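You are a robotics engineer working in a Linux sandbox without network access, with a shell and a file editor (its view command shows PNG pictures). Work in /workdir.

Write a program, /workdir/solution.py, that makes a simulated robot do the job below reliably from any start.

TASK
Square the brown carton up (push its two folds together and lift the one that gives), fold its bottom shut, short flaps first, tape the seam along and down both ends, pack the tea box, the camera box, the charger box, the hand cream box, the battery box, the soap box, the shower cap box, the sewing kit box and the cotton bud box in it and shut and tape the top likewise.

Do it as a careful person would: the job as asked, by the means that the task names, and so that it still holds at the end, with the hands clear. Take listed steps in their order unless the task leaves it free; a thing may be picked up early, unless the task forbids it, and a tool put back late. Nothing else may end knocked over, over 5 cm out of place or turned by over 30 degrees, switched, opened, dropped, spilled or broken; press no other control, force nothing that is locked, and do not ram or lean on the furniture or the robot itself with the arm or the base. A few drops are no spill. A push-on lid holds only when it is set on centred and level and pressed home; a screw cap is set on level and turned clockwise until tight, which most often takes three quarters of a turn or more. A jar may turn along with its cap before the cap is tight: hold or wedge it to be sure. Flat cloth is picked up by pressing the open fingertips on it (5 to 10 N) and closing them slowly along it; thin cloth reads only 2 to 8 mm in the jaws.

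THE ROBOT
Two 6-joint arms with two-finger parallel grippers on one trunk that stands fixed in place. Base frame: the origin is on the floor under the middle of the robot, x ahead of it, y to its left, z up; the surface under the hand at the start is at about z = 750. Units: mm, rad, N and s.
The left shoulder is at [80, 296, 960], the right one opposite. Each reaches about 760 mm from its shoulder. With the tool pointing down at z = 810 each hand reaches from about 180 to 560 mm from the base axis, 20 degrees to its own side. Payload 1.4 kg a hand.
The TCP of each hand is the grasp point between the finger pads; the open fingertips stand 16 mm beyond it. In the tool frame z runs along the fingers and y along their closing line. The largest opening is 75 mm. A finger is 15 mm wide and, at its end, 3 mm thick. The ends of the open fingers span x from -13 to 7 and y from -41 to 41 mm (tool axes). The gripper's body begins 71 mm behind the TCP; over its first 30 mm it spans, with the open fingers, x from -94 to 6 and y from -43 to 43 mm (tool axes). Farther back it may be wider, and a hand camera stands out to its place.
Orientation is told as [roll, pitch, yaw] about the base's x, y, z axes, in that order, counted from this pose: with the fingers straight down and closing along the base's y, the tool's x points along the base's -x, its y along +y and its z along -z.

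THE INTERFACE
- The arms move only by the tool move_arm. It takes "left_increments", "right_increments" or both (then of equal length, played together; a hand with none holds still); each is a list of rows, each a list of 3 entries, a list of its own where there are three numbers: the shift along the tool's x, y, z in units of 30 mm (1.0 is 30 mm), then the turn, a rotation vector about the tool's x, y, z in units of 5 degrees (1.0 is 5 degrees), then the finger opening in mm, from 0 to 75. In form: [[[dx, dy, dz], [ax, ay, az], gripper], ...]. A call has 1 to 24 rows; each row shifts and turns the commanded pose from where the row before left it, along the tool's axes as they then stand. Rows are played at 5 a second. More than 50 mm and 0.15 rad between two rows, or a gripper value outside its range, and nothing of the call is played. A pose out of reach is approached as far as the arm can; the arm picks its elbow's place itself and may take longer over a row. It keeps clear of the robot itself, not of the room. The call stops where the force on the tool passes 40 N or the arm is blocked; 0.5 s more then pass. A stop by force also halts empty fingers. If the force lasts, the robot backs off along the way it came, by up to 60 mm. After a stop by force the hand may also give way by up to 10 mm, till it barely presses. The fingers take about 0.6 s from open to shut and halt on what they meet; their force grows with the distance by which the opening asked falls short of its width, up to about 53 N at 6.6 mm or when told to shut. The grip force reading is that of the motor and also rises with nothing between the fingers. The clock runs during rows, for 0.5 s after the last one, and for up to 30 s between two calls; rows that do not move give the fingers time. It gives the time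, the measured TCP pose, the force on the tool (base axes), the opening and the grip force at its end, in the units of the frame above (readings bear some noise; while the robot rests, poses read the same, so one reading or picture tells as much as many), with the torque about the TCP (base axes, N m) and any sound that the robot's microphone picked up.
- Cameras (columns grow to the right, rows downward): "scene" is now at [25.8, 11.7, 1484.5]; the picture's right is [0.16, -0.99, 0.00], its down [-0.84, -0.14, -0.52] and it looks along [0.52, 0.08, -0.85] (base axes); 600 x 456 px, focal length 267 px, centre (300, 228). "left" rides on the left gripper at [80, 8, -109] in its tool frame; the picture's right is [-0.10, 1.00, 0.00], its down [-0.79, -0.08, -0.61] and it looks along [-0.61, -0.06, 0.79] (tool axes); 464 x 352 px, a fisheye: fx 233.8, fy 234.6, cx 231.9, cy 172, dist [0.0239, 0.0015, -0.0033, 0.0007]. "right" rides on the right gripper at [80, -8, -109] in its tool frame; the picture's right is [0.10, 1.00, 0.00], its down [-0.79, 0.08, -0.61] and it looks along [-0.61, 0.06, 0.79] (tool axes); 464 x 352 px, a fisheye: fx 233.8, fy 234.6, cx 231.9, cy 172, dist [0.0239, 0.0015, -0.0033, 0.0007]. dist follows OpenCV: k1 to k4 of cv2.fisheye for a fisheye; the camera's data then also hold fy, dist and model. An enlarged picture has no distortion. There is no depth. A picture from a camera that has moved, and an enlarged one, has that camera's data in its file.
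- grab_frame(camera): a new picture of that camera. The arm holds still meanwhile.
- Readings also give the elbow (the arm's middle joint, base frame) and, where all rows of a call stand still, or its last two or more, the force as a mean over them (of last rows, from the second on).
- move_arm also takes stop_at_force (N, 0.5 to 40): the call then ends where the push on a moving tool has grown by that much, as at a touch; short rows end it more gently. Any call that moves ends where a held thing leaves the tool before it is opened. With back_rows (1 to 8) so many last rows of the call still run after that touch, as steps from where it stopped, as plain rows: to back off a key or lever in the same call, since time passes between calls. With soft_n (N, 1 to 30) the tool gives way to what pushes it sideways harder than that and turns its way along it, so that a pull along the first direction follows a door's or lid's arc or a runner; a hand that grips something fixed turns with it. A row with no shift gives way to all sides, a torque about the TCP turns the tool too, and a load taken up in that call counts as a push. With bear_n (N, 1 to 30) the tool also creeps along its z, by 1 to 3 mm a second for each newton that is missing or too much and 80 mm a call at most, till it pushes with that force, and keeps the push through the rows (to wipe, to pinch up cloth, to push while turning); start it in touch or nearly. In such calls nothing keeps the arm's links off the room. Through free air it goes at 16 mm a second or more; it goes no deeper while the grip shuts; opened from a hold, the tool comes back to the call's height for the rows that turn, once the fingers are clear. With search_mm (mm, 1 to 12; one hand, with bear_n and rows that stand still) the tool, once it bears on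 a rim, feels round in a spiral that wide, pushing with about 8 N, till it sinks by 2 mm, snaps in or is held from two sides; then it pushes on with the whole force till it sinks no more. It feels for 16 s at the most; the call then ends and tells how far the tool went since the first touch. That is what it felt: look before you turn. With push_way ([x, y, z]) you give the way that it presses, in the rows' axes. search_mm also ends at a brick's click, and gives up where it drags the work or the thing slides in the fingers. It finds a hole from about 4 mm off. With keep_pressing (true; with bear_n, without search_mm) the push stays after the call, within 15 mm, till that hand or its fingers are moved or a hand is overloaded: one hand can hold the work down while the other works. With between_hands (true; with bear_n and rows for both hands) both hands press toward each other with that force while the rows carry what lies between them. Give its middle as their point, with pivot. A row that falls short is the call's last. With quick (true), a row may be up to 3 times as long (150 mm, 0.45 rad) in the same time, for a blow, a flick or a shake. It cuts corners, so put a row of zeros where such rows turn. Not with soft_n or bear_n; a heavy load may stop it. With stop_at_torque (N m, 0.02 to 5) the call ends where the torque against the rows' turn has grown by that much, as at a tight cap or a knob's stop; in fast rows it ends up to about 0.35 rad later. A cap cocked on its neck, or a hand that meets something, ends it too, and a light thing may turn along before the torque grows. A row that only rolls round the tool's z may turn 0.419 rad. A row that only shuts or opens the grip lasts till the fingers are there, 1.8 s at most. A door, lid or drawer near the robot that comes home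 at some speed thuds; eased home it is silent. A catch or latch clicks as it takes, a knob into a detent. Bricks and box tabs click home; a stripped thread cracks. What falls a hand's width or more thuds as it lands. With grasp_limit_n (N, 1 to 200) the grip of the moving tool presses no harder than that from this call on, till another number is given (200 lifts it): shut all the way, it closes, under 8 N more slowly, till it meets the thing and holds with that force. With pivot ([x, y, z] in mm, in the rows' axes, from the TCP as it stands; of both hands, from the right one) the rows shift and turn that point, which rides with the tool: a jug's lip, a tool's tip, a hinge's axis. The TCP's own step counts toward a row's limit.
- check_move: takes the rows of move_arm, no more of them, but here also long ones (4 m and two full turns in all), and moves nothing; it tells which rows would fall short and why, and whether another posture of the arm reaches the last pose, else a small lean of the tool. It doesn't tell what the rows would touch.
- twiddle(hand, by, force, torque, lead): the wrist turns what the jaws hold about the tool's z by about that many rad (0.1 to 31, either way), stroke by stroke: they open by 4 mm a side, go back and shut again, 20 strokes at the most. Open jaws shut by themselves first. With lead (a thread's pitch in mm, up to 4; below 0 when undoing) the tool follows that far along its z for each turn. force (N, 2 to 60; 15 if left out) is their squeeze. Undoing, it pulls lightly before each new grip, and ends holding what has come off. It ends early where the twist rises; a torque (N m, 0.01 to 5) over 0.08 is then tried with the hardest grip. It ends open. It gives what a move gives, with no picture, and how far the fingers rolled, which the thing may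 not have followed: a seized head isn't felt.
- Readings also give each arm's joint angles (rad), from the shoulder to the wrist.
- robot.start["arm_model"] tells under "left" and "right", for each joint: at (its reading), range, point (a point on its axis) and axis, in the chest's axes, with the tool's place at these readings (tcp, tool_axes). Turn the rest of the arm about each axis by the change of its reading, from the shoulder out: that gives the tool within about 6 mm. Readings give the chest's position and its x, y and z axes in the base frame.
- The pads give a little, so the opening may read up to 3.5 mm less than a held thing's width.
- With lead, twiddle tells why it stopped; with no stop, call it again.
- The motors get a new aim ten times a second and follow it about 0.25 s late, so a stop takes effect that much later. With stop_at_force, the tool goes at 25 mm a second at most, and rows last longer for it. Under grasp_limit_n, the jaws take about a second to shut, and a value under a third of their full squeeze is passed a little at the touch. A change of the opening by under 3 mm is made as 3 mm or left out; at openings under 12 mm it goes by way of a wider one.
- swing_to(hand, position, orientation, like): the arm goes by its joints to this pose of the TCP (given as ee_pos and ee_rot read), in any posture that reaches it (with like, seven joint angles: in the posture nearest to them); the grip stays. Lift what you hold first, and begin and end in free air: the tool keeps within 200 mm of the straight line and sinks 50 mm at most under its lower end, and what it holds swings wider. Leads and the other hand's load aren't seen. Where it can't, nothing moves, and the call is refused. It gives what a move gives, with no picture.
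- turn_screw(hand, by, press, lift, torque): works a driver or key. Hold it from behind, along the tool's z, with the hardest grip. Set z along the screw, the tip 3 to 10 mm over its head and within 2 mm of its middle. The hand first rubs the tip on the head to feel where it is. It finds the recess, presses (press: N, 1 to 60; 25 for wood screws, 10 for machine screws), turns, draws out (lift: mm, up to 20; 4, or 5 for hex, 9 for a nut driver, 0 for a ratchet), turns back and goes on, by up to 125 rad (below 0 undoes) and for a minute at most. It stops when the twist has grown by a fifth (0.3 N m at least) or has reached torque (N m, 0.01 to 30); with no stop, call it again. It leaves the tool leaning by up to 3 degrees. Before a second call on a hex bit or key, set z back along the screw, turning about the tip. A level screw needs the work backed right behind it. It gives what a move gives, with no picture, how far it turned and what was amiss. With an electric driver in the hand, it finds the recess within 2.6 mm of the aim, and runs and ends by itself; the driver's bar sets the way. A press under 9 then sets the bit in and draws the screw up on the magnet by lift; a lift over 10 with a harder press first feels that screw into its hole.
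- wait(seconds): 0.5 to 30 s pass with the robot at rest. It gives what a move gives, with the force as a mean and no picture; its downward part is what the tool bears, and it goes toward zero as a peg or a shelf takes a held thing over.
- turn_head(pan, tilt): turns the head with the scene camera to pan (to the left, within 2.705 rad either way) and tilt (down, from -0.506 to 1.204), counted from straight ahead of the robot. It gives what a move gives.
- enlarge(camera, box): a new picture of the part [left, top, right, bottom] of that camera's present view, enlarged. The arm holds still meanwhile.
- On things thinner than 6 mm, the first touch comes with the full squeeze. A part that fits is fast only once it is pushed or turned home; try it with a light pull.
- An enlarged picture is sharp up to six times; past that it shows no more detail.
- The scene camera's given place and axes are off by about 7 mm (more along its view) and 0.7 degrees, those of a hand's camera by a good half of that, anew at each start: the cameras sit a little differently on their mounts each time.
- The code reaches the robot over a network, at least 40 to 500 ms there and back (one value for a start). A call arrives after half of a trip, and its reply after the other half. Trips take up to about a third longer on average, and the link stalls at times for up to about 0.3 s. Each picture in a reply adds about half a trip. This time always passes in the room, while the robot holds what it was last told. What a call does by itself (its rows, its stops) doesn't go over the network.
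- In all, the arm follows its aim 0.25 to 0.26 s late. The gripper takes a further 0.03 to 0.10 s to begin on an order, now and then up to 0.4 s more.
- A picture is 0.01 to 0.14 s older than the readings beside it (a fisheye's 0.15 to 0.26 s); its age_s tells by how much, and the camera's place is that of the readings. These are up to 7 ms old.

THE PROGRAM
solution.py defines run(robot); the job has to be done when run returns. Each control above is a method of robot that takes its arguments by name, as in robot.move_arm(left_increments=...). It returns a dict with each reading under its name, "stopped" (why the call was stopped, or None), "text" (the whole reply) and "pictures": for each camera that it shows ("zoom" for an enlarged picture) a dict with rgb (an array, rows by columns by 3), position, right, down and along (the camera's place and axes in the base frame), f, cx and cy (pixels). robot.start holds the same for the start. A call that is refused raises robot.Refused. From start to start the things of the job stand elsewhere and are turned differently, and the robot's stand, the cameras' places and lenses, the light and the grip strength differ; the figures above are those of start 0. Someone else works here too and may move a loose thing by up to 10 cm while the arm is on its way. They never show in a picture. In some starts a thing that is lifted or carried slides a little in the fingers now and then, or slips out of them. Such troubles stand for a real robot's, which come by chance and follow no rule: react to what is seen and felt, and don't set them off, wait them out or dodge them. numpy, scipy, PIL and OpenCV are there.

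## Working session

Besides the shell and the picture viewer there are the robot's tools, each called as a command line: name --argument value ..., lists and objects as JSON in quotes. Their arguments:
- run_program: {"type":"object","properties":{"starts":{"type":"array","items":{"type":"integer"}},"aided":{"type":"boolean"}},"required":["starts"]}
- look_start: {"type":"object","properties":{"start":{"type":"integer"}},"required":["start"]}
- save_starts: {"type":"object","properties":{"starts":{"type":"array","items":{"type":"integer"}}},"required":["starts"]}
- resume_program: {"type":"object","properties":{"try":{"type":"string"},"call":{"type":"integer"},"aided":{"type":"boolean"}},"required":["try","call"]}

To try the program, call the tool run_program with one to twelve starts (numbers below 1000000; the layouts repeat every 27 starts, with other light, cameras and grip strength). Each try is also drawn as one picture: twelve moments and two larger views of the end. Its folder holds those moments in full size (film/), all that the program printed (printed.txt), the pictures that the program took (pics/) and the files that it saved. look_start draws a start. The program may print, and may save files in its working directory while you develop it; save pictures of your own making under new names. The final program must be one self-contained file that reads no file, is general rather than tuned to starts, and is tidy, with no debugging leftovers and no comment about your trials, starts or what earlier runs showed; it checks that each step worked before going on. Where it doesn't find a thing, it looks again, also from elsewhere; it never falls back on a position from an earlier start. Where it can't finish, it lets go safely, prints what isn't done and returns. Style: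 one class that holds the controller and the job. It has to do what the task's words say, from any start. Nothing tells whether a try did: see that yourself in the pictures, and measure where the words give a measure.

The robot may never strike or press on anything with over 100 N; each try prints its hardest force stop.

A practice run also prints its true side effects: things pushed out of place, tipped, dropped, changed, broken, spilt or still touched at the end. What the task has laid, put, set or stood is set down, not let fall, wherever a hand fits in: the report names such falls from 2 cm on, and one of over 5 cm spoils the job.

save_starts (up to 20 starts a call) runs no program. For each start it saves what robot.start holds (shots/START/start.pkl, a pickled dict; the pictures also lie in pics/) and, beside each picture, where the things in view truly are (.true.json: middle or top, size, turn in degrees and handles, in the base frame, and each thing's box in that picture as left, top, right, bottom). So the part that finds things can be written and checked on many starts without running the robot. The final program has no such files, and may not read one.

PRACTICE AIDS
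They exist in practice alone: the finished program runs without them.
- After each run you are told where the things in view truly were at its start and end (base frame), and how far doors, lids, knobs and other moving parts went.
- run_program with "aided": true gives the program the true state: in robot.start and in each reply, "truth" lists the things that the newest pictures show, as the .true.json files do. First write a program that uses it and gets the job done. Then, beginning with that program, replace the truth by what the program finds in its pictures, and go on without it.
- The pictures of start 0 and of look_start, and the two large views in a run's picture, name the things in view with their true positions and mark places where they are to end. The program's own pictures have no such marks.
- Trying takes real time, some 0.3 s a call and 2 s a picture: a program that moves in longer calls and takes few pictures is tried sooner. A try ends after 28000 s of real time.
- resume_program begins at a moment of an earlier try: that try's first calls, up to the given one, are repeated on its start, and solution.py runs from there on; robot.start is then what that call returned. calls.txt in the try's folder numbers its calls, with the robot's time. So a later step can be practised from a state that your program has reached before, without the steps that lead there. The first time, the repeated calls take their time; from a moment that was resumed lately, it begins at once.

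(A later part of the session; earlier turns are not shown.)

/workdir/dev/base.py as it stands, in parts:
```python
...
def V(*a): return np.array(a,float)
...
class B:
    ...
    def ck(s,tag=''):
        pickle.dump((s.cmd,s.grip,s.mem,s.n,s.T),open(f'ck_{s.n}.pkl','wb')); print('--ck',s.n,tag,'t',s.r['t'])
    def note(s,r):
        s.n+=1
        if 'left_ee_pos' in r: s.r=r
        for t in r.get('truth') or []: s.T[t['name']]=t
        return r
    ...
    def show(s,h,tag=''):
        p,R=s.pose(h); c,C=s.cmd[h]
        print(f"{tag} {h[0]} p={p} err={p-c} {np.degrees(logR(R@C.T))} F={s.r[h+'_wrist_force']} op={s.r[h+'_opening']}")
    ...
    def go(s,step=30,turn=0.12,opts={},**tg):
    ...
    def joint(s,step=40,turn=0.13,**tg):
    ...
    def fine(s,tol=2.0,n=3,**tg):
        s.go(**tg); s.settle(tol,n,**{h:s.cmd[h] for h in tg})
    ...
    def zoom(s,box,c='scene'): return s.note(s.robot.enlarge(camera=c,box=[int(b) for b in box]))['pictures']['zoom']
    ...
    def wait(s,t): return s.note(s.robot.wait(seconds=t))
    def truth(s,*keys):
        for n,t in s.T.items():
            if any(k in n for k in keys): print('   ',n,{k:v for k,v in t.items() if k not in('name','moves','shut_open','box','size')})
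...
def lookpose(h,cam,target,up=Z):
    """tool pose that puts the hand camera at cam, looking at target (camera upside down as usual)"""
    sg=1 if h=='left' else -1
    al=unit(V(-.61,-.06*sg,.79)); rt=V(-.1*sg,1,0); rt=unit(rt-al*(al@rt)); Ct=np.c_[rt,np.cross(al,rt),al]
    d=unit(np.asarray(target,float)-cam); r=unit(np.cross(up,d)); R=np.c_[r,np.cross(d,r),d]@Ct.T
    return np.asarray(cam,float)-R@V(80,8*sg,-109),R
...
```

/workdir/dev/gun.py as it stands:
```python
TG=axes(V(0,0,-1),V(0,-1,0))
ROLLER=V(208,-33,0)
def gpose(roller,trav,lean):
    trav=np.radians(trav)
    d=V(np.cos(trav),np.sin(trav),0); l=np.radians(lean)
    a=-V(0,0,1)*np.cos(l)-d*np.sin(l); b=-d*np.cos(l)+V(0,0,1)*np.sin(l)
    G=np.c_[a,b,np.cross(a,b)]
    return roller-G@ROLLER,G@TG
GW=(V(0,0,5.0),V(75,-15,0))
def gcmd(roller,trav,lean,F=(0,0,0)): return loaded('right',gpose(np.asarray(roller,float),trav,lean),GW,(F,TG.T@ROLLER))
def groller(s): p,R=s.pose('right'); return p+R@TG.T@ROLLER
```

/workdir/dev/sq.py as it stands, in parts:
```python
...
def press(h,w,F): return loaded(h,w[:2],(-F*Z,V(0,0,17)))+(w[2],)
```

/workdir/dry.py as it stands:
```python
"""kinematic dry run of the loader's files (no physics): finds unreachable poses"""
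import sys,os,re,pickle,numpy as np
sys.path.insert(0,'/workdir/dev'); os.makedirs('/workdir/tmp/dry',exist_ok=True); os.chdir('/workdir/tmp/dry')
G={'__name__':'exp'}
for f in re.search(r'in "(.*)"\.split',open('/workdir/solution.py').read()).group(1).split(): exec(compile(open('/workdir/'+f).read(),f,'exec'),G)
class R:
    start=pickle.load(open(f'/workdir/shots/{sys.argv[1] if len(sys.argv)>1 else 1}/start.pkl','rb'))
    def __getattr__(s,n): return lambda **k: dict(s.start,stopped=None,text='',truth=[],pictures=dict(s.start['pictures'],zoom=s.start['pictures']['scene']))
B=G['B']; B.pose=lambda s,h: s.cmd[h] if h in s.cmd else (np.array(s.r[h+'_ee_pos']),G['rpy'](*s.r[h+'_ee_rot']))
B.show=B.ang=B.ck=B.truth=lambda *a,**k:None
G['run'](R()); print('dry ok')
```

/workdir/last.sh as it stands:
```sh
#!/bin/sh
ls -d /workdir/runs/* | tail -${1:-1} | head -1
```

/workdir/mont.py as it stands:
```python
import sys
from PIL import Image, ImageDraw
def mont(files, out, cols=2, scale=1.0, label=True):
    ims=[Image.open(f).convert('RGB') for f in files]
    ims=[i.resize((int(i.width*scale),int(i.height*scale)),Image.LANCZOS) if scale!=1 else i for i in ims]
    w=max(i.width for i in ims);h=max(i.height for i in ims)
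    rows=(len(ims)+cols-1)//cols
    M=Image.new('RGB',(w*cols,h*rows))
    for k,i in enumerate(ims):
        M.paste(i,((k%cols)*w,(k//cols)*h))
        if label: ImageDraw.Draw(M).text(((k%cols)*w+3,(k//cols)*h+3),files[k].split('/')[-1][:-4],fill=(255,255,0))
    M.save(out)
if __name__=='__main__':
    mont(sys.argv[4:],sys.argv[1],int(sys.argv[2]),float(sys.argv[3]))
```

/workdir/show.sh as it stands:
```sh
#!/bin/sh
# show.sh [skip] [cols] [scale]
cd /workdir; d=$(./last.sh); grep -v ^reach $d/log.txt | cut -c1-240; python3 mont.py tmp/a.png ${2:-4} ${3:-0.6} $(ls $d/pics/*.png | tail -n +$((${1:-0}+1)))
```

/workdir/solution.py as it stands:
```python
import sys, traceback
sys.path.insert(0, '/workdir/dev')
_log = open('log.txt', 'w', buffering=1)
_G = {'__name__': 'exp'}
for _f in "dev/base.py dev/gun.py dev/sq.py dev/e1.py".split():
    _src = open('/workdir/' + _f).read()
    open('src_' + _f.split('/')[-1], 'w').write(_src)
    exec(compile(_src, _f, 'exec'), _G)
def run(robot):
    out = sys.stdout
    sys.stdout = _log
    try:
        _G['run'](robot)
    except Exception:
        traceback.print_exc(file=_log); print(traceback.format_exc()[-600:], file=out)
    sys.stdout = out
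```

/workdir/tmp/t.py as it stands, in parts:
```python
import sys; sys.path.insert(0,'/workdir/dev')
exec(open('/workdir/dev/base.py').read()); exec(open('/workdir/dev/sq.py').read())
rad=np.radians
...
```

View /workdir/runs/049_start1/film.png

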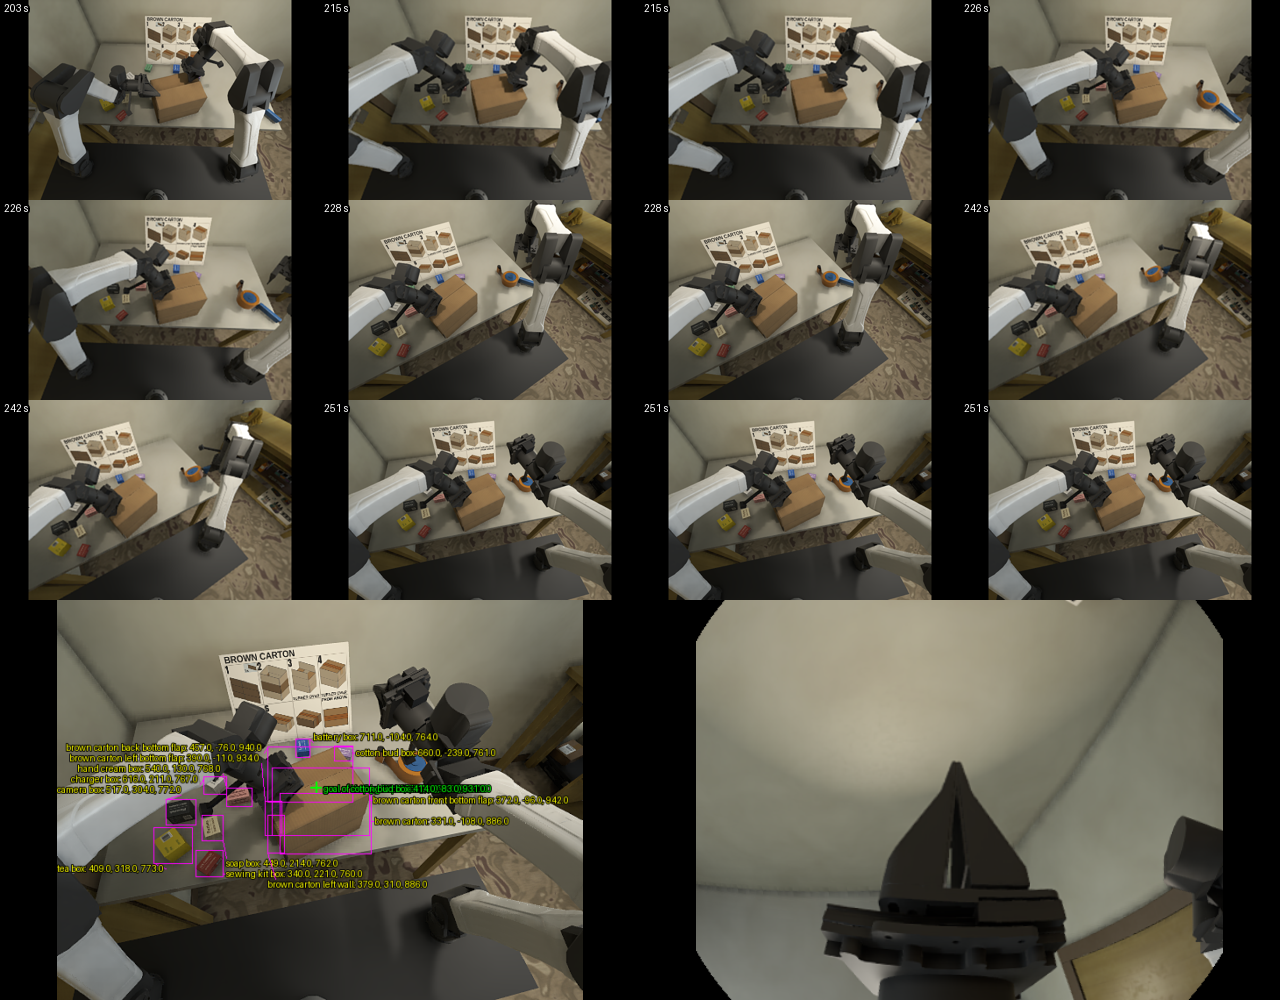

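```bash
cd /workdir; ls runs/013_start1/pics | head; python3 mont.py tmp/a.png 3 1.0 $(ls runs/013_start1/pics/*right.png | head -2) runs/014_start1/pics/030_zoom.png
```

```text
000_left.json
000_left.png
000_right.json
000_right.png
000_scene.json
000_scene.png
008_scene.json
008_scene.png
015_right.json
015_right.png
```

View /workdir/tmp/a.png

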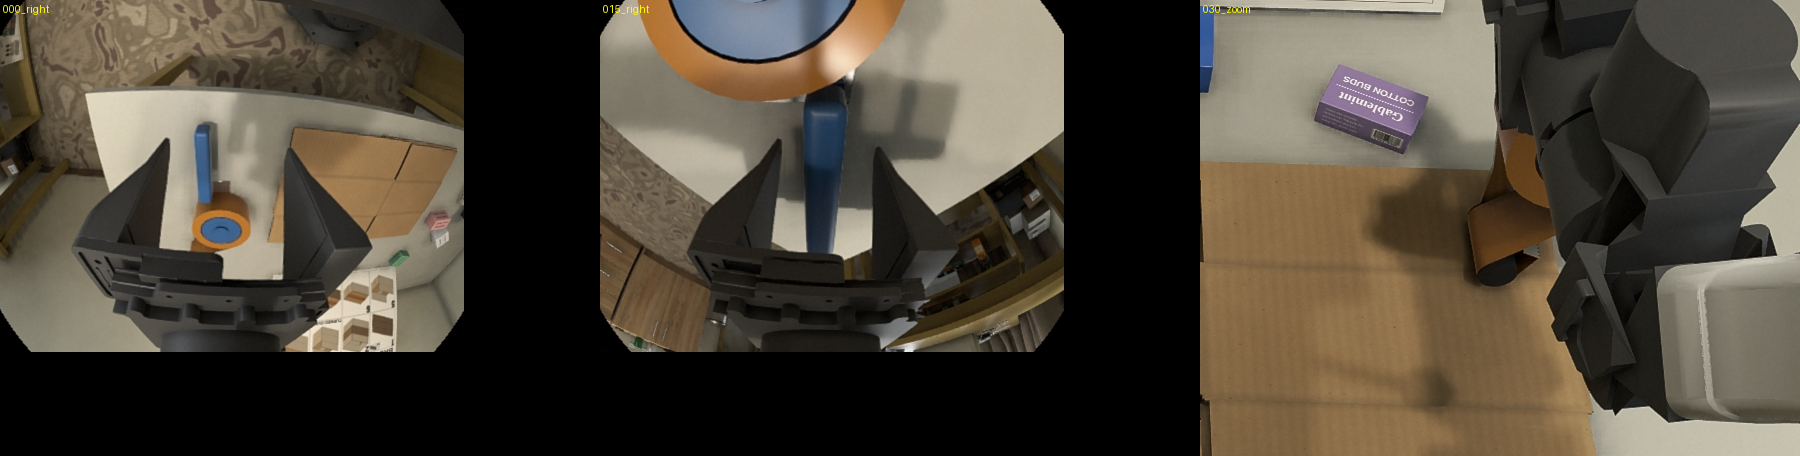

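```bash
cd /workdir
sed -i 's/^ROLLER=.*/ROLLER=V(187,-33,0)/; s/V(75,-15,0)/V(54,-15,0)/' dev/gun.py
cat > dev/e1.py <<'E'
def run(robot):
    s=B(robot,(48,172)); k=K(s); k.set((413,-82,932),17)
    s.joint(right=(V(400,-520,1000),deg(0,-15,-40),60)); g=s.T['blue tape gun']
    y=np.radians(g['yaw']); h=np.array(g['handles'][0])+48*V(np.cos(y),np.sin(y),0); R=deg(0,0,g['yaw']-180)
    s.joint(right=(h+V(0,0,90),R)); s.fine(right=(h+V(0,0,60),R))
    s.go(right=s.by('right',(0,0,-58)),step=10); s.go(right=(None,None,0)); s.show('right'); s.pic('right')
    s.go(right=s.by('right',(0,0,130)),step=15); s.pic('right'); s.truth('gun')
    G=lambda a,z,l,Fu=0,Fz=0,b=0: gcmd(k.P(a,b,z),107,l,k.u*Fu+Z*Fz)
    s.joint(right=[(V(420,-520,1080),deg(0,-50,-10)@rv(V(0,0,1.3))),G(260,0,12)]); s.note(robot.turn_head(pan=-0.2,tilt=1.0)); s.go(right=G(170,-40,12)); s.pic(); s.pic('right'); s.truth('gun'); s.show('right'); print(groller(s),k.P(170,0,-40)); s.ck()
E
python3 dry.py 1 | grep -v '0. 0. 0.'
```

```text
[ 499.  -245.3  949. ] [ 462.7 -244.6  892. ]
dry ok
```

resume_program --try "runs/048_start1" --call 172 --aided true

```text
start 1: the program ran to its end; ended at 249 s after 15 calls; force stops 0; side effects: post carton back bottom is still touched; post carton front bottom is still touched; picture: runs/050_start1/film.png
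truly, at the start (base frame, mm): brown carton middle [470.0, -60.0, 752.0], turned -90.0 degrees; tea box middle [409.0, 318.0, 773.0], turned -147.0 degrees; brown carton inside top [425.0, -60.0, 838.0], turned -90.0 degrees; camera box middle [517.0, 304.0, 772.0], turned 94.0 degrees; charger box middle [616.0, 211.0, 767.0], turned -134.0 degrees; hand cream box middle [540.0, 130.0, 768.0], turned -87.0 degrees; battery box middle [711.0, -104.0, 764.0], turned -3.0 degrees; soap box middle [449.0, 214.0, 762.0], turned 11.0 degrees; shower cap box middle [713.0, 95.0, 762.0], turned -14.0 degrees; sewing kit box middle [340.0, 221.0, 760.0], turned 140.0 degrees; cotton bud box middle [660.0, -239.0, 761.0], turned 65.0 degrees; blue tape gun middle [488.0, -461.0, 779.0], turned 2.0 degrees; brown carton back bottom flap middle [376.0, -230.0, 762.0], turned to 0.0 degrees (shut 90.0, open 0.0); brown carton left bottom flap middle [380.0, -25.0, 759.0], turned to 0.0 degrees (shut 90.0, open 0.0); brown carton left wall middle [470.0, -25.0, 759.0], turned to 2.0 degrees (shut 90.0, open 0.0); brown carton front bottom flap middle [376.0, -60.0, 752.0], turned to 0.0 degrees (shut 90.0, open 0.0)
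truly, at the end (base frame, mm): brown carton middle [331.0, -108.0, 886.0], turned -73.0 degrees; tea box middle [409.0, 318.0, 773.0], turned -147.0 degrees; brown carton inside top [414.0, -83.0, 931.0], turned -73.0 degrees; camera box middle [517.0, 304.0, 772.0], turned 94.0 degrees; charger box middle [616.0, 211.0, 767.0], turned -134.0 degrees; hand cream box middle [540.0, 130.0, 768.0], turned -87.0 degrees; battery box middle [711.0, -104.0, 764.0], turned -3.0 degrees; soap box middle [449.0, 214.0, 762.0], turned 11.0 degrees; shower cap box middle [713.0, 95.0, 762.0], turned -14.0 degrees; sewing kit box middle [340.0, 221.0, 760.0], turned 140.0 degrees; cotton bud box middle [660.0, -239.0, 761.0], turned 65.0 degrees; brown carton left bottom flap middle [390.0, -11.0, 934.0], turned to 89.6 degrees (shut 90.0, open 0.0); brown carton left wall middle [379.0, 31.0, 886.0], turned to 87.8 degrees (shut 90.0, open 0.0); brown carton front bottom flap middle [372.0, -96.0, 942.0], turned to 83.6 degrees (shut 90.0, open 0.0); brown carton back bottom flap middle [458.0, -76.0, 940.0], turned to 85.8 degrees (shut 90.0, open 0.0); brown carton back wall middle [499.0, -64.0, 886.0], turned to 92.2 degrees (shut 90.0, open 0.0)
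truly, parts that move: brown carton back bottom flap turns from 90 (shut) to 0 (open) degrees: 0 at the start, 0 to 90.3 on the way, 85.8 at the end; brown carton left bottom flap turns from 90 (shut) to 0 (open) degrees: 0 at the start, 0 to 90 on the way, 89.6 at the end; brown carton left wall turns from 90 (shut) to 0 (open) degrees: 2 at the start, 2 to 87.8 on the way, 87.8 at the end; brown carton front bottom flap turns from 90 (shut) to 0 (open) degrees: 0 at the start, 0 to 90.3 on the way, 83.6 at the end; brown carton back wall turns from 90 (shut) to 0 (open) degrees: 92.3 at the start, 92.2 to 92.3 on the way, 92.2 at the end
```

```bash
cd /workdir; ./show.sh 1 4 0.7
```

```text
 r p=[ 412.6 -598.   778.4] err=[2.8 1.1 5.3] [-0.4 -0.3  0.4] F=[-1.3, 1.0, 0.8] op=22.4
    blue tape gun {'centre': [433.0, -555.0, 852.0], 'yaw': 36.0, 'tilt': 31, 'foot_top_z': [746.0, 959.0], 'handles': [[378.0, -617.0, 900.0]]}
STOP stopped in row 23 (right hand): the held thing left the tool; the commanded pose is now the measured one
    blue tape gun {'centre': [433.0, -555.0, 852.0], 'yaw': 36.0, 'tilt': 31, 'foot_top_z': [746.0, 959.0], 'handles': [[378.0, -617.0, 900.0]]}
 r p=[ 463.6 -238.3 1137.4] err=[0.7 0.5 2.1] [ 0.5 -0.   0.3] F=[2.1, -0.7, 2.7] op=0.6
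[ 499.7 -243.   951. ] [ 462.7 -244.6  892. ]
--ck 187  t 249.2
```

View /workdir/tmp/a.png

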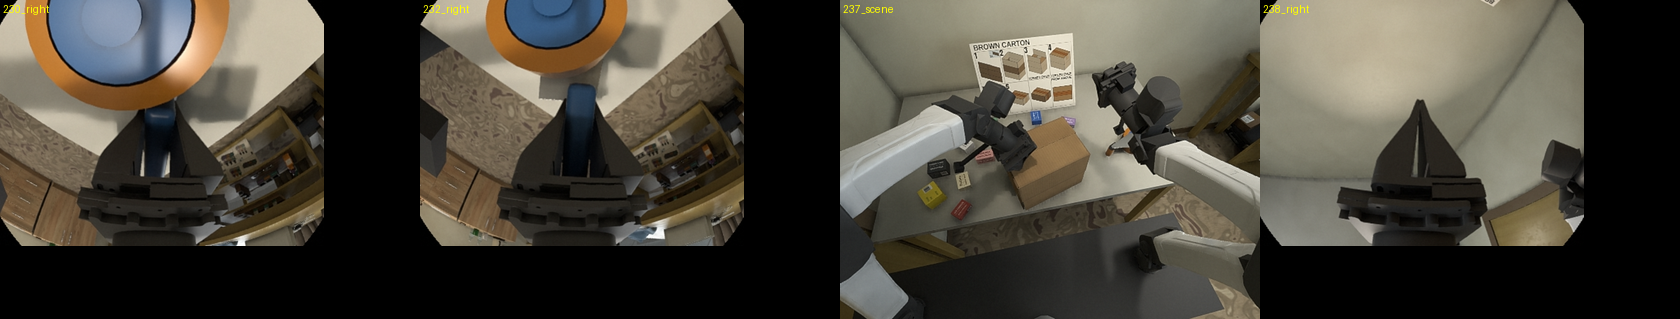

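```bash
cd /workdir; cat > dev/e1.py <<'E'
def run(robot):
    s=B(robot,(48,172)); k=K(s); k.set((413,-82,932),17)
    s.joint(right=(V(400,-520,1000),deg(0,-15,-40),60))
    for i,(off,dz) in enumerate(((40,9),(40,0),(40,-8),(40,15),(27,9))):
        g=s.T['blue tape gun']
        y=np.radians(g['yaw']); h=np.array(g['handles'][0])+off*V(np.cos(y),np.sin(y),0); h[2]=779; R=deg(0,0,g['yaw']-180)
        if i==0: s.joint(right=(h+V(0,0,90),R))
        s.fine(right=(h+V(0,0,dz+15),R,50)); s.fine(right=(h+V(0,0,dz),R,50)); s.go(right=(None,None,0)); s.wait(.5); s.show('right'); print(s.r['right_gripper_force'])
        s.go(right=s.by('right',(0,0,70)),step=15); s.pic('right'); s.truth('gun'); s.wait(3); s.pic('right'); s.truth('gun'); s.show('right')
        s.go(right=(h+V(0,0,dz),R),step=10); s.go(right=(None,None,50)); s.go(right=s.by('right',(0,0,40))); s.pic('right')
E
python3 dry.py 1 | grep -v '0. 0. 0.' | tail -1
```

```text
dry ok
```

resume_program --try "runs/048_start1" --call 172 --aided true

```text
start 1: the program ran to its end; ended at 327 s after 84 calls; force stops 0; side effects: post carton back bottom is still touched; post carton front bottom is still touched; picture: runs/051_start1/film.png
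truly, at the start (base frame, mm): brown carton middle [470.0, -60.0, 752.0], turned -90.0 degrees; tea box middle [409.0, 318.0, 773.0], turned -147.0 degrees; brown carton inside top [425.0, -60.0, 838.0], turned -90.0 degrees; camera box middle [517.0, 304.0, 772.0], turned 94.0 degrees; charger box middle [616.0, 211.0, 767.0], turned -134.0 degrees; hand cream box middle [540.0, 130.0, 768.0], turned -87.0 degrees; battery box middle [711.0, -104.0, 764.0], turned -3.0 degrees; soap box middle [449.0, 214.0, 762.0], turned 11.0 degrees; shower cap box middle [713.0, 95.0, 762.0], turned -14.0 degrees; sewing kit box middle [340.0, 221.0, 760.0], turned 140.0 degrees; cotton bud box middle [660.0, -239.0, 761.0], turned 65.0 degrees; blue tape gun middle [488.0, -461.0, 779.0], turned 2.0 degrees; brown carton back bottom flap middle [376.0, -230.0, 762.0], turned to 0.0 degrees (shut 90.0, open 0.0); brown carton left bottom flap middle [380.0, -25.0, 759.0], turned to 0.0 degrees (shut 90.0, open 0.0); brown carton left wall middle [470.0, -25.0, 759.0], turned to 2.0 degrees (shut 90.0, open 0.0); brown carton front bottom flap middle [376.0, -60.0, 752.0], turned to 0.0 degrees (shut 90.0, open 0.0)
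truly, at the end (base frame, mm): brown carton middle [330.0, -107.0, 886.0], turned -73.0 degrees; tea box middle [409.0, 318.0, 773.0], turned -147.0 degrees; brown carton inside top [413.0, -82.0, 931.0], turned -73.0 degrees; camera box middle [517.0, 304.0, 772.0], turned 94.0 degrees; charger box middle [616.0, 211.0, 767.0], turned -134.0 degrees; hand cream box middle [540.0, 130.0, 768.0], turned -87.0 degrees; battery box middle [711.0, -104.0, 764.0], turned -3.0 degrees; soap box middle [449.0, 214.0, 762.0], turned 11.0 degrees; shower cap box middle [713.0, 95.0, 762.0], turned -14.0 degrees; sewing kit box middle [340.0, 221.0, 760.0], turned 140.0 degrees; cotton bud box middle [660.0, -239.0, 761.0], turned 65.0 degrees; brown carton left bottom flap middle [389.0, -10.0, 933.0], turned to 90.0 degrees (shut 90.0, open 0.0); brown carton left wall middle [378.0, 32.0, 886.0], turned to 87.8 degrees (shut 90.0, open 0.0); blue tape gun middle [441.0, -562.0, 779.0], turned 24.0 degrees; brown carton front bottom flap middle [371.0, -95.0, 937.0], turned to 90.3 degrees (shut 90.0, open 0.0); brown carton back bottom flap middle [456.0, -75.0, 937.0], turned to 90.3 degrees (shut 90.0, open 0.0)
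truly, parts that move: brown carton back bottom flap turns from 90 (shut) to 0 (open) degrees: 0 at the start, 0 to 90.3 on the way, 90.3 at the end; brown carton left bottom flap turns from 90 (shut) to 0 (open) degrees: 0 at the start, 0 to 90 on the way, 90 at the end; brown carton left wall turns from 90 (shut) to 0 (open) degrees: 2 at the start, 2 to 87.8 on the way, 87.8 at the end; brown carton front bottom flap turns from 90 (shut) to 0 (open) degrees: 0 at the start, 0 to 90.3 on the way, 90.3 at the end; brown carton back wall turns from 90 (shut) to 0 (open) degrees: 92.3 at the start, 92.3 to 92.3 on the way, 92.3 at the end
```

```bash
cd /workdir; ./show.sh 1 5 0.5 | sed "s/'size.*'yaw/'yaw/"
```

```text
 r p=[ 406.6 -602.4  787.4] err=[2.5 0.9 6.4] [-0.4 -0.2  0.3] F=[-0.1, 0.7, 0.0] op=22.4
3.8
    blue tape gun {'centre': [433.0, -552.0, 809.0], 'yaw': 35.0, 'tilt': 12, 'foot_top_z': [748.0, 870.0], 'handles': [[369.0, -619.0, 829.0]]}
    blue tape gun {'centre': [433.0, -552.0, 809.0], 'yaw': 35.0, 'tilt': 12, 'foot_top_z': [748.0, 870.0], 'handles': [[369.0, -619.0, 829.0]]}
 r p=[ 401.2 -598.1  832.5] err=[ -2.9   5.2 -18.5] [1.1 1.5 0.2] F=[0.3, 0.1, -4.8] op=22.7
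 r p=[ 407.2 -603.6  779.1] err=[1.1 1.4 5.2] [ 0.  -0.3  0.4] F=[1.1, -0.9, 2.1] op=22.4
5.3
    blue tape gun {'centre': [437.0, -554.0, 811.0], 'yaw': 34.0, 'tilt': 13, 'foot_top_z': [748.0, 873.0], 'handles': [[371.0, -619.0, 831.0]]}
    blue tape gun {'centre': [437.0, -554.0, 811.0], 'yaw': 34.0, 'tilt': 13, 'foot_top_z': [748.0, 873.0], 'handles': [[370.0, -619.0, 831.0]]}
 r p=[ 402.9 -600.4  825.5] err=[ -3.2   4.6 -18.4] [1.4 1.5 0.4] F=[0.0, 0.4, -4.9] op=22.7
 r p=[ 403.9 -601.6  770.7] err=[3.5 1.1 6.7] [-0.2 -0.3  0.5] F=[-0.4, 1.1, -0.5] op=22.1
5.9
    blue tape gun {'centre': [433.0, -552.0, 810.0], 'yaw': 31.0, 'tilt': 13, 'foot_top_z': [747.0, 873.0], 'handles': [[364.0, -614.0, 831.0]]}
    blue tape gun {'centre': [433.0, -552.0, 810.0], 'yaw': 31.0, 'tilt': 13, 'foot_top_z': [747.0, 873.0], 'handles': [[364.0, -614.0, 831.0]]}
 r p=[ 397.2 -596.2  816.4] err=[ -3.2   6.5 -17.6] [1.2 1.6 0.2] F=[0.7, 0.1, -4.8] op=22.4
 r p=[ 401.7 -603.   793.7] err=[0.5 1.2 3.5] [-0.  -0.2  0.1] F=[0.6, -2.1, 1.4] op=23.0
3.8
    blue tape gun {'centre': [433.0, -557.0, 812.0], 'yaw': 28.0, 'tilt': 14, 'foot_top_z': [747.0, 878.0], 'handles': [[361.0, -616.0, 835.0]]}
    blue tape gun {'centre': [433.0, -557.0, 812.0], 'yaw': 28.0, 'tilt': 14, 'foot_top_z': [747.0, 878.0], 'handles': [[361.0, -616.0, 835.0]]}
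 r p=[ 398.  -598.4  843. ] err=[ -3.2   5.8 -17.2] [1.3 1.4 0.2] F=[-1.3, 0.2, -3.4] op=23.0
 r p=[ 387.4 -607.6  786.5] err=[-0.2  2.5  4.6] [-0.1  0.   0.2] F=[-1.0, 2.2, 0.0] op=22.4
1.3
    blue tape gun {'centre': [436.0, -558.0, 808.0], 'yaw': 26.0, 'tilt': 12, 'foot_top_z': [747.0, 870.0], 'handles': [[361.0, -614.0, 828.0]]}
    blue tape gun {'centre': [436.0, -558.0, 808.0], 'yaw': 26.0, 'tilt': 12, 'foot_top_z': [747.0, 870.0], 'handles': [[361.0, -614.0, 828.0]]}
 r p=[ 384.6 -605.2  834.3] err=[ -3.    4.9 -17.6] [1.5 1.6 0.2] F=[-0.1, 0.3, -4.5] op=23.0
```

```bash
cd /workdir
cat > dev/e1.py <<'E'
def run(robot):
    s=B(robot,(48,172)); k=K(s); k.set((413,-82,932),17)
    s.joint(right=(V(400,-520,1000),deg(0,-15,-40),60)); g=s.T['blue tape gun']
    y=np.radians(g['yaw']); h=np.array(g['handles'][0])+48*V(np.cos(y),np.sin(y),0); R=deg(0,0,g['yaw']-180)
    s.joint(right=(h+V(0,0,90),R)); s.fine(right=(h+V(0,0,60),R))
    s.go(right=s.by('right',(0,0,-60)),step=10); s.go(right=(None,None,0),opts=dict(grasp_limit_n=200)); s.show('right'); s.pic('right'); print(s.r['right_gripper_force'])
    s.go(right=s.by('right',(0,0,130)),step=15); s.pic('right'); s.truth('gun')
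    G=lambda a,z,l,Fu=0,Fz=0,b=0: gcmd(k.P(a,b,z),107,l,k.u*Fu+Z*Fz)
    s.joint(right=[(V(420,-520,1080),deg(0,-50,-10)@rv(V(0,0,1.3))),G(260,0,12)]); s.note(robot.turn_head(pan=-0.2,tilt=1.0)); s.go(right=G(170,-40,12)); s.pic(); s.pic('right'); s.truth('gun'); s.show('right'); print(groller(s),k.P(170,0,-40)); s.ck()
E
python3 dry.py 1 | grep -v '0. 0. 0.' | tail -1
```

```text
dry ok
```

resume_program --try "runs/048_start1" --call 172 --aided true

```text
start 1: the program ran to its end; ended at 248 s after 17 calls; force stops 0; side effects: post carton back bottom is still touched; post carton front bottom is still touched; post gun is still touched; picture: runs/052_start1/film.png
truly, at the start (base frame, mm): brown carton middle [470.0, -60.0, 752.0], turned -90.0 degrees; tea box middle [409.0, 318.0, 773.0], turned -147.0 degrees; brown carton inside top [425.0, -60.0, 838.0], turned -90.0 degrees; camera box middle [517.0, 304.0, 772.0], turned 94.0 degrees; charger box middle [616.0, 211.0, 767.0], turned -134.0 degrees; hand cream box middle [540.0, 130.0, 768.0], turned -87.0 degrees; battery box middle [711.0, -104.0, 764.0], turned -3.0 degrees; soap box middle [449.0, 214.0, 762.0], turned 11.0 degrees; shower cap box middle [713.0, 95.0, 762.0], turned -14.0 degrees; sewing kit box middle [340.0, 221.0, 760.0], turned 140.0 degrees; cotton bud box middle [660.0, -239.0, 761.0], turned 65.0 degrees; blue tape gun middle [488.0, -461.0, 779.0], turned 2.0 degrees; brown carton back bottom flap middle [376.0, -230.0, 762.0], turned to 0.0 degrees (shut 90.0, open 0.0); brown carton left bottom flap middle [380.0, -25.0, 759.0], turned to 0.0 degrees (shut 90.0, open 0.0); brown carton left wall middle [470.0, -25.0, 759.0], turned to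 2.0 degrees (shut 90.0, open 0.0); brown carton front bottom flap middle [376.0, -60.0, 752.0], turned to 0.0 degrees (shut 90.0, open 0.0)
truly, at the end (base frame, mm): brown carton middle [330.0, -107.0, 886.0], turned -73.0 degrees; tea box middle [409.0, 318.0, 773.0], turned -147.0 degrees; brown carton inside top [413.0, -82.0, 931.0], turned -73.0 degrees; camera box middle [517.0, 304.0, 772.0], turned 94.0 degrees; charger box middle [616.0, 211.0, 767.0], turned -134.0 degrees; hand cream box middle [540.0, 130.0, 768.0], turned -87.0 degrees; battery box middle [711.0, -104.0, 764.0], turned -3.0 degrees; soap box middle [449.0, 214.0, 762.0], turned 11.0 degrees; shower cap box middle [713.0, 95.0, 762.0], turned -14.0 degrees; sewing kit box middle [340.0, 221.0, 760.0], turned 140.0 degrees; cotton bud box middle [660.0, -239.0, 761.0], turned 65.0 degrees; brown carton left bottom flap middle [389.0, -10.0, 933.0], turned to 90.0 degrees (shut 90.0, open 0.0); blue tape gun middle [466.0, -260.0, 1043.0], turned -90.0 degrees; brown carton left wall middle [378.0, 32.0, 886.0], turned to 87.8 degrees (shut 90.0, open 0.0); brown carton front bottom flap middle [371.0, -94.0, 937.0], turned to 90.3 degrees (shut 90.0, open 0.0); brown carton back bottom flap middle [456.0, -75.0, 937.0], turned to 90.3 degrees (shut 90.0, open 0.0)
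truly, parts that move: brown carton back bottom flap turns from 90 (shut) to 0 (open) degrees: 0 at the start, 0 to 90.3 on the way, 90.3 at the end; brown carton left bottom flap turns from 90 (shut) to 0 (open) degrees: 0 at the start, 0 to 90 on the way, 90 at the end; brown carton left wall turns from 90 (shut) to 0 (open) degrees: 2 at the start, 2 to 87.8 on the way, 87.8 at the end; brown carton front bottom flap turns from 90 (shut) to 0 (open) degrees: 0 at the start, 0 to 90.3 on the way, 90.3 at the end; brown carton back wall turns from 90 (shut) to 0 (open) degrees: 92.3 at the start, 92.3 to 92.3 on the way, 92.3 at the end
```

```bash
cd /workdir; ./show.sh 3 2 1 | sed "s/'size.*'yaw/'yaw/"
```

```text
 r p=[ 412.4 -599.4  780.2] err=[1.7 1.1 7.5] [-0.5 -0.2  0.6] F=[0.9, -1.3, 2.8] op=21.8
56.6
    blue tape gun {'centre': [432.0, -557.0, 875.0], 'yaw': 35.0, 'tilt': 4, 'foot_top_z': [838.0, 913.0], 'handles': [[365.0, -625.0, 878.0]]}
    blue tape gun {'centre': [466.0, -260.0, 1043.0], 'yaw': -90.0, 'tilt': 87, 'foot_top_z': [881.0, 1206.0], 'handles': [[461.0, -228.0, 1133.0]]}
 r p=[ 461.2 -236.8 1090.9] err=[ -1.7   2.  -44.4] [0.5 9.5 0.6] F=[4.2, -1.0, -2.0] op=21.8
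[ 466.  -241.5  901.1] [ 462.7 -244.6  892. ]
--ck 189  t 248.0
```

View /workdir/tmp/a.png

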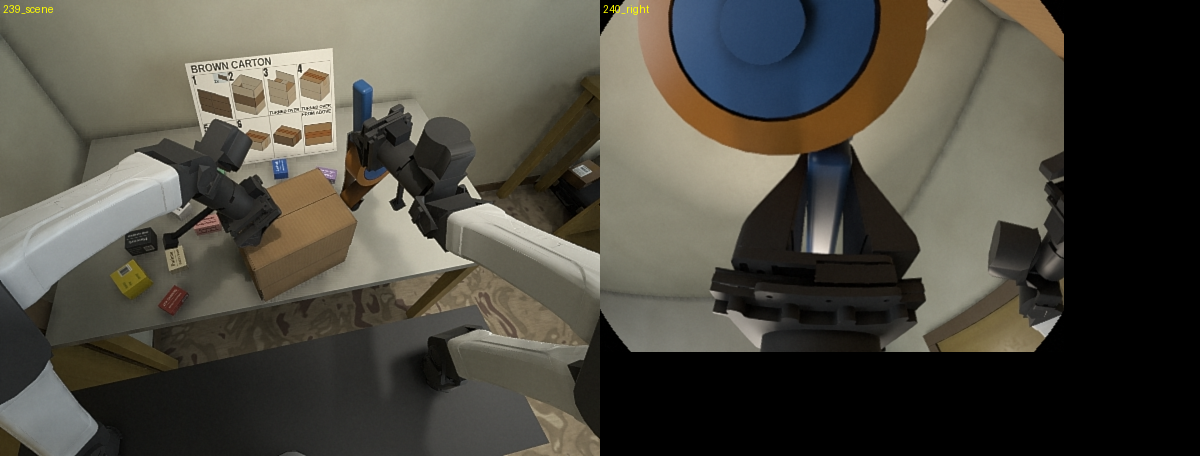

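```bash
cd /workdir
cat >> dev/gun.py <<'E'
def gst(s,k,tag,c=None,w=55):
    z=s.zo(k.P(90,0,0) if c is None else c,w); g=s.T.get('blue tape gun'); r=groller(s)-k.c
    print(tag,'roller(read)',V(r@k.u,r@k.v,r[2]),'F',s.r['right_wrist_force'],g and [g[i] for i in('centre','handles','tilt')],s.r['text'][s.r['text'].find('sound'):][:80] if 'sound' in s.r['text'] else ''); s.ang()
E
cat > dev/e1.py <<'E'
def run(robot):
    s=B(robot,(52,189)); k=K(s); k.set((413,-82,932),17)
    G=lambda a,z,l,Fu=0,Fz=0,b=0: gcmd(k.P(a,b,z),107,l,k.u*Fu+Z*Fz)
    r=s.go(step=8,right=[G(150,-50,12),G(144,-50,12,-4)]); print(r['text']); gst(s,k,'wall')
    r=s.go(step=8,right=[G(144,-20,12,-4,1)]); gst(s,k,'wall2')
    r=s.go(step=8,right=[G(144,5,12,-4,1),G(140,20,12,-3,-2),G(130,24,12,-1,-6)]); gst(s,k,'edge')
    r=s.go(step=8,right=[G(90,24,12,-1,-8)]); gst(s,k,'top')
    r=s.go(step=8,right=[G(50,24,12,-1,-8)]); gst(s,k,'top2'); print(r['text']); s.ck(); print(sorted(s.T))
E
python3 dry.py 1 | grep -v '0. 0. 0.' | tail -1
```

```text
dry ok
```

resume_program --try "runs/052_start1" --call 189 --aided true

```text
start 1: the program ran to its end; ended at 259 s after 10 calls; force stops 0; side effects: post carton back bottom is still touched; post carton front bottom is still touched; post gun is still touched; picture: runs/053_start1/film.png
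truly, at the start (base frame, mm): brown carton middle [470.0, -60.0, 752.0], turned -90.0 degrees; tea box middle [409.0, 318.0, 773.0], turned -147.0 degrees; brown carton inside top [425.0, -60.0, 838.0], turned -90.0 degrees; camera box middle [517.0, 304.0, 772.0], turned 94.0 degrees; charger box middle [616.0, 211.0, 767.0], turned -134.0 degrees; hand cream box middle [540.0, 130.0, 768.0], turned -87.0 degrees; battery box middle [711.0, -104.0, 764.0], turned -3.0 degrees; soap box middle [449.0, 214.0, 762.0], turned 11.0 degrees; shower cap box middle [713.0, 95.0, 762.0], turned -14.0 degrees; sewing kit box middle [340.0, 221.0, 760.0], turned 140.0 degrees; cotton bud box middle [660.0, -239.0, 761.0], turned 65.0 degrees; blue tape gun middle [488.0, -461.0, 779.0], turned 2.0 degrees; brown carton back bottom flap middle [376.0, -230.0, 762.0], turned to 0.0 degrees (shut 90.0, open 0.0); brown carton left bottom flap middle [380.0, -25.0, 759.0], turned to 0.0 degrees (shut 90.0, open 0.0); brown carton left wall middle [470.0, -25.0, 759.0], turned to 2.0 degrees (shut 90.0, open 0.0); brown carton front bottom flap middle [376.0, -60.0, 752.0], turned to 0.0 degrees (shut 90.0, open 0.0)
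truly, at the end (base frame, mm): brown carton middle [330.0, -107.0, 886.0], turned -73.0 degrees; tea box middle [409.0, 318.0, 773.0], turned -147.0 degrees; brown carton inside top [413.0, -82.0, 931.0], turned -73.0 degrees; camera box middle [517.0, 304.0, 772.0], turned 94.0 degrees; charger box middle [616.0, 211.0, 767.0], turned -134.0 degrees; hand cream box middle [540.0, 130.0, 768.0], turned -87.0 degrees; battery box middle [711.0, -104.0, 764.0], turned -3.0 degrees; soap box middle [449.0, 214.0, 762.0], turned 11.0 degrees; shower cap box middle [713.0, 95.0, 762.0], turned -14.0 degrees; sewing kit box middle [340.0, 221.0, 760.0], turned 140.0 degrees; brown carton left bottom flap middle [389.0, -10.0, 933.0], turned to 90.0 degrees (shut 90.0, open 0.0); blue tape gun middle [427.0, -149.0, 1099.0], turned -96.0 degrees; brown carton left wall middle [378.0, 32.0, 886.0], turned to 87.8 degrees (shut 90.0, open 0.0); brown carton front bottom flap middle [371.0, -94.0, 937.0], turned to 90.3 degrees (shut 90.0, open 0.0); brown carton back bottom flap middle [456.0, -75.0, 937.0], turned to 90.3 degrees (shut 90.0, open 0.0); brown carton back wall middle [498.0, -62.0, 886.0], turned to 92.2 degrees (shut 90.0, open 0.0)
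truly, parts that move: brown carton back bottom flap turns from 90 (shut) to 0 (open) degrees: 0 at the start, 0 to 90.3 on the way, 90.3 at the end; brown carton left bottom flap turns from 90 (shut) to 0 (open) degrees: 0 at the start, 0 to 90 on the way, 90 at the end; brown carton left wall turns from 90 (shut) to 0 (open) degrees: 2 at the start, 2 to 87.8 on the way, 87.8 at the end; brown carton front bottom flap turns from 90 (shut) to 0 (open) degrees: 0 at the start, 0 to 90.3 on the way, 90.3 at the end; brown carton back wall turns from 90 (shut) to 0 (open) degrees: 92.3 at the start, 92.2 to 92.3 on the way, 92.2 at the end
```

```bash
cd /workdir; ./show.sh 0 3 0.7 | grep -v "^left\|^chest\|^head\|elbow\|joint"
```

```text
t: 250.2
right_ee_pos: [455.1, -212.8, 1085.3]
right_ee_rot: [-1.721, -1.367, 2.018]
right_wrist_force: [2.0, -4.7, -1.8]
right_wrist_torque: [-0.62, -0.03, 0.06]
right_opening: 21.8
right_gripper_force: 55.8
heard: rip
stops so far: 1, the hardest at 40 N
wall roller(read) [142.5   7.8 -36.4] F [2.0, -4.7, -1.8] [[461.0, -240.0, 1038.0], [[455.0, -207.0, 1128.0]], 88] 
    {'Bbf': 90.3, 'Bw': 92.3, 'fbf': 90.3, 'lbf': 90.0, 'lw': 87.8} [[330.0, -107.0, 886.0], -73.0, 90]
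wall2 roller(read) [143.    8.6 -10. ] F [1.4, -3.9, -7.7] [[461.0, -240.0, 1064.0], [[455.0, -207.0, 1153.0]], 88] 
    {'Bbf': 90.3, 'fbf': 90.3, 'lbf': 90.0, 'lw': 87.8} [[330.0, -107.0, 886.0], -73.0, 90]
edge roller(read) [113.2  -0.7  21.5] F [0.8, -1.1, 0.0] [[452.0, -215.0, 1098.0], [[449.0, -186.0, 1188.0]], 86] 
    {'Bbf': 90.3, 'fbf': 90.3, 'lbf': 90.0, 'lw': 87.8} [[330.0, -107.0, 886.0], -73.0, 90]
top roller(read) [84.3 -3.4 21.1] F [0.5, -2.1, 3.8] [[440.0, -186.0, 1099.0], [[436.0, -153.0, 1188.0]], 86] 
    {'Bbf': 90.3, 'fbf': 90.3, 'lbf': 90.0, 'lw': 87.8} [[330.0, -107.0, 886.0], -73.0, 90]
top2 roller(read) [45.8 -5.1 21.4] F [-1.1, -2.6, 1.7] [[427.0, -149.0, 1099.0], [[424.0, -116.0, 1188.0]], 86] 
    {'Bbf': 90.3, 'fbf': 90.3, 'lbf': 90.0, 'lw': 87.8} [[330.0, -107.0, 886.0], -73.0, 90]
t: 258.7
right_ee_pos: [423.4, -122.6, 1143.2]
right_ee_rot: [-1.485, -1.375, 1.791]
right_wrist_force: [-1.1, -2.6, 1.7]
right_wrist_torque: [0.0, 0.06, 0.01]
right_opening: 21.8
right_gripper_force: 55.7
stops so far: 1, the hardest at 40 N
--ck 199  t 258.7
['battery box', 'blue tape gun', 'brown carton', 'camera box', 'charger box', 'cotton bud box', 'hand cream box', 'sewing kit box', 'shower cap box', 'soap box', 'tea box']
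```

View /workdir/tmp/a.png

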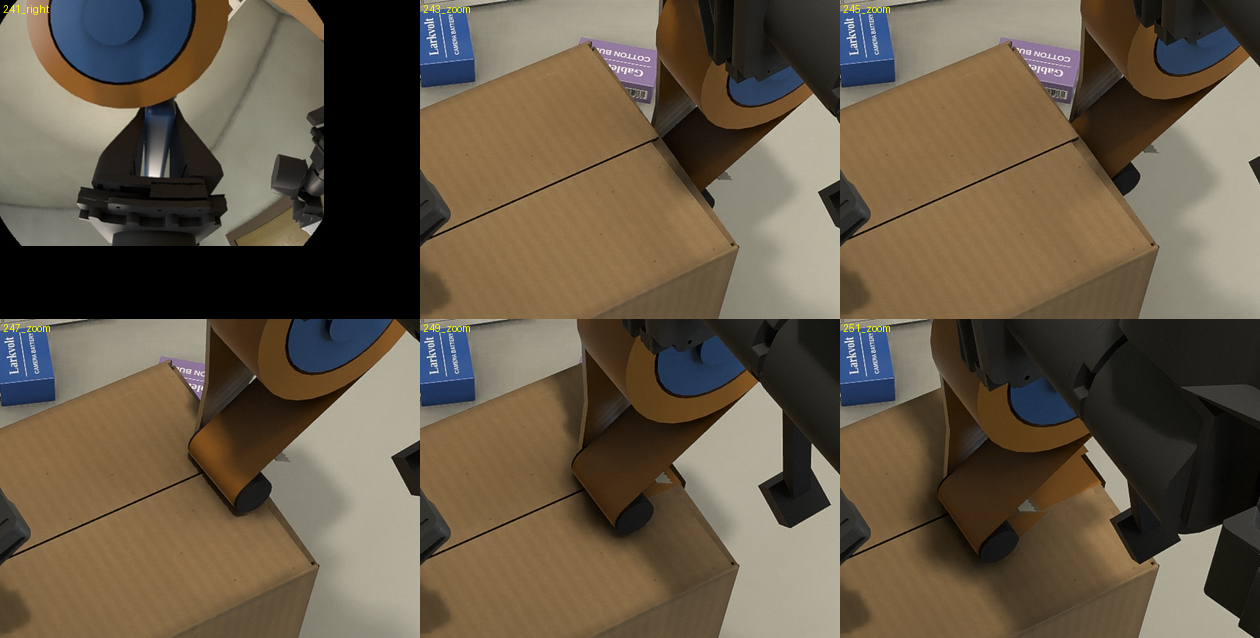

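```bash
cd /workdir
sed -i "s/s.r\['text'\]\[s.r\['text'\].find('sound'):\]\[:80\] if 'sound' in s.r\['text'\] else ''/s.heard/; s/ s.ang()$/ s.ang(); s.heard=[]/" dev/gun.py
python3 - <<'E'
t=open('dev/base.py').read()
t=t.replace("        s.n+=1\n        if 'left_ee_pos'","        s.n+=1; s.heard=getattr(s,'heard',[])+[l for l in r.get('text','').split('\\n') if l.startswith('heard')]\n        if 'left_ee_pos'")
open('dev/base.py','w').write(t)
E
cat > dev/e1.py <<'E'
def run(robot):
    s=B(robot,(53,199)); k=K(s); k.set((413,-82,932),17)
    G=lambda a,z,l,Fu=0,Fz=0,b=4: gcmd(k.P(a,b,z),107,l,k.u*Fu+Z*Fz)
    s.go(left=[k.Ls(-80,0,30,30,50),k.Ls(-200,0,80,30,50)]); s.joint(left=lookpose('left',V(470,330,900),k.P(-120,0,-20))); gst(s,k,'free',k.P(0,0,0),75)
    def st(t): gst(s,k,t,k.P(-40,0,0),80); s.zoom([130,60,330,210],'left')
    s.go(step=8,right=[G(-30,24,25,-1,-8),G(-100,24,45,-1,-8)]); st('top'); s.ck()
    s.go(step=5,right=[G(-120,22,50,0,-5),G(-132,10,55,1,-3)]); st('edge')
    s.go(step=5,right=[G(-130,-20,55,1,-2)]); st('wall')
    s.go(step=5,right=[G(-130,-48,55,1,-2)]); st('wall'); s.ck()
    s.go(step=5,turn=.05,right=[G(-130,-48,25,1,-2)]); st('cut'); s.ck()
E
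python3 dry.py 1 | grep -v '0. 0. 0.' | tail -1
```

```text
dry ok
```

resume_program --try "runs/053_start1" --call 199 --aided true

```text
start 1: the program ran to its end; ended at 283 s after 19 calls; force stops 0; side effects: post gun is still touched; picture: runs/054_start1/film.png
truly, at the start (base frame, mm): brown carton middle [470.0, -60.0, 752.0], turned -90.0 degrees; tea box middle [409.0, 318.0, 773.0], turned -147.0 degrees; brown carton inside top [425.0, -60.0, 838.0], turned -90.0 degrees; camera box middle [517.0, 304.0, 772.0], turned 94.0 degrees; charger box middle [616.0, 211.0, 767.0], turned -134.0 degrees; hand cream box middle [540.0, 130.0, 768.0], turned -87.0 degrees; battery box middle [711.0, -104.0, 764.0], turned -3.0 degrees; soap box middle [449.0, 214.0, 762.0], turned 11.0 degrees; shower cap box middle [713.0, 95.0, 762.0], turned -14.0 degrees; sewing kit box middle [340.0, 221.0, 760.0], turned 140.0 degrees; cotton bud box middle [660.0, -239.0, 761.0], turned 65.0 degrees; blue tape gun middle [488.0, -461.0, 779.0], turned 2.0 degrees; brown carton back bottom flap middle [376.0, -230.0, 762.0], turned to 0.0 degrees (shut 90.0, open 0.0); brown carton left bottom flap middle [380.0, -25.0, 759.0], turned to 0.0 degrees (shut 90.0, open 0.0); brown carton left wall middle [470.0, -25.0, 759.0], turned to 2.0 degrees (shut 90.0, open 0.0); brown carton front bottom flap middle [376.0, -60.0, 752.0], turned to 0.0 degrees (shut 90.0, open 0.0)
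truly, at the end (base frame, mm): brown carton middle [334.0, -126.0, 886.0], turned -73.0 degrees; tea box middle [409.0, 318.0, 773.0], turned -147.0 degrees; brown carton inside top [418.0, -101.0, 931.0], turned -73.0 degrees; camera box middle [517.0, 304.0, 772.0], turned 94.0 degrees; charger box middle [616.0, 211.0, 767.0], turned -134.0 degrees; hand cream box middle [540.0, 130.0, 768.0], turned -87.0 degrees; battery box middle [711.0, -104.0, 764.0], turned -3.0 degrees; soap box middle [449.0, 214.0, 762.0], turned 11.0 degrees; shower cap box middle [713.0, 95.0, 762.0], turned -14.0 degrees; sewing kit box middle [340.0, 221.0, 760.0], turned 140.0 degrees; cotton bud box middle [660.0, -239.0, 761.0], turned 65.0 degrees; blue tape gun middle [369.0, 59.0, 1024.0], turned -82.0 degrees; brown carton left bottom flap middle [394.0, -29.0, 933.0], turned to 90.0 degrees (shut 90.0, open 0.0); brown carton left wall middle [384.0, 13.0, 886.0], turned to 87.8 degrees (shut 90.0, open 0.0); brown carton left top flap middle [384.0, 13.0, 797.0], turned to -0.0 degrees (shut 90.0, open 0.0); brown carton front bottom flap middle [376.0, -113.0, 937.0], turned to 90.3 degrees (shut 90.0, open 0.0)
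truly, parts that move: brown carton back bottom flap turns from 90 (shut) to 0 (open) degrees: 0 at the start, 0 to 90.3 on the way, 90.3 at the end; brown carton left bottom flap turns from 90 (shut) to 0 (open) degrees: 0 at the start, 0 to 90 on the way, 90 at the end; brown carton left wall turns from 90 (shut) to 0 (open) degrees: 2 at the start, 2 to 87.8 on the way, 87.8 at the end; brown carton front bottom flap turns from 90 (shut) to 0 (open) degrees: 0 at the start, 0 to 90.3 on the way, 90.3 at the end; brown carton right bottom flap turns from 90 (shut) to 0 (open) degrees: 90 at the start, 90 to 90 on the way, 90 at the end; brown carton left top flap turns from 90 (shut) to 0 (open) degrees: -0 at the start, -0 to -0 on the way, -0 at the end; brown carton back wall turns from 90 (shut) to 0 (open) degrees: 92.2 at the start, 92.2 to 92.2 on the way, 92.2 at the end
```

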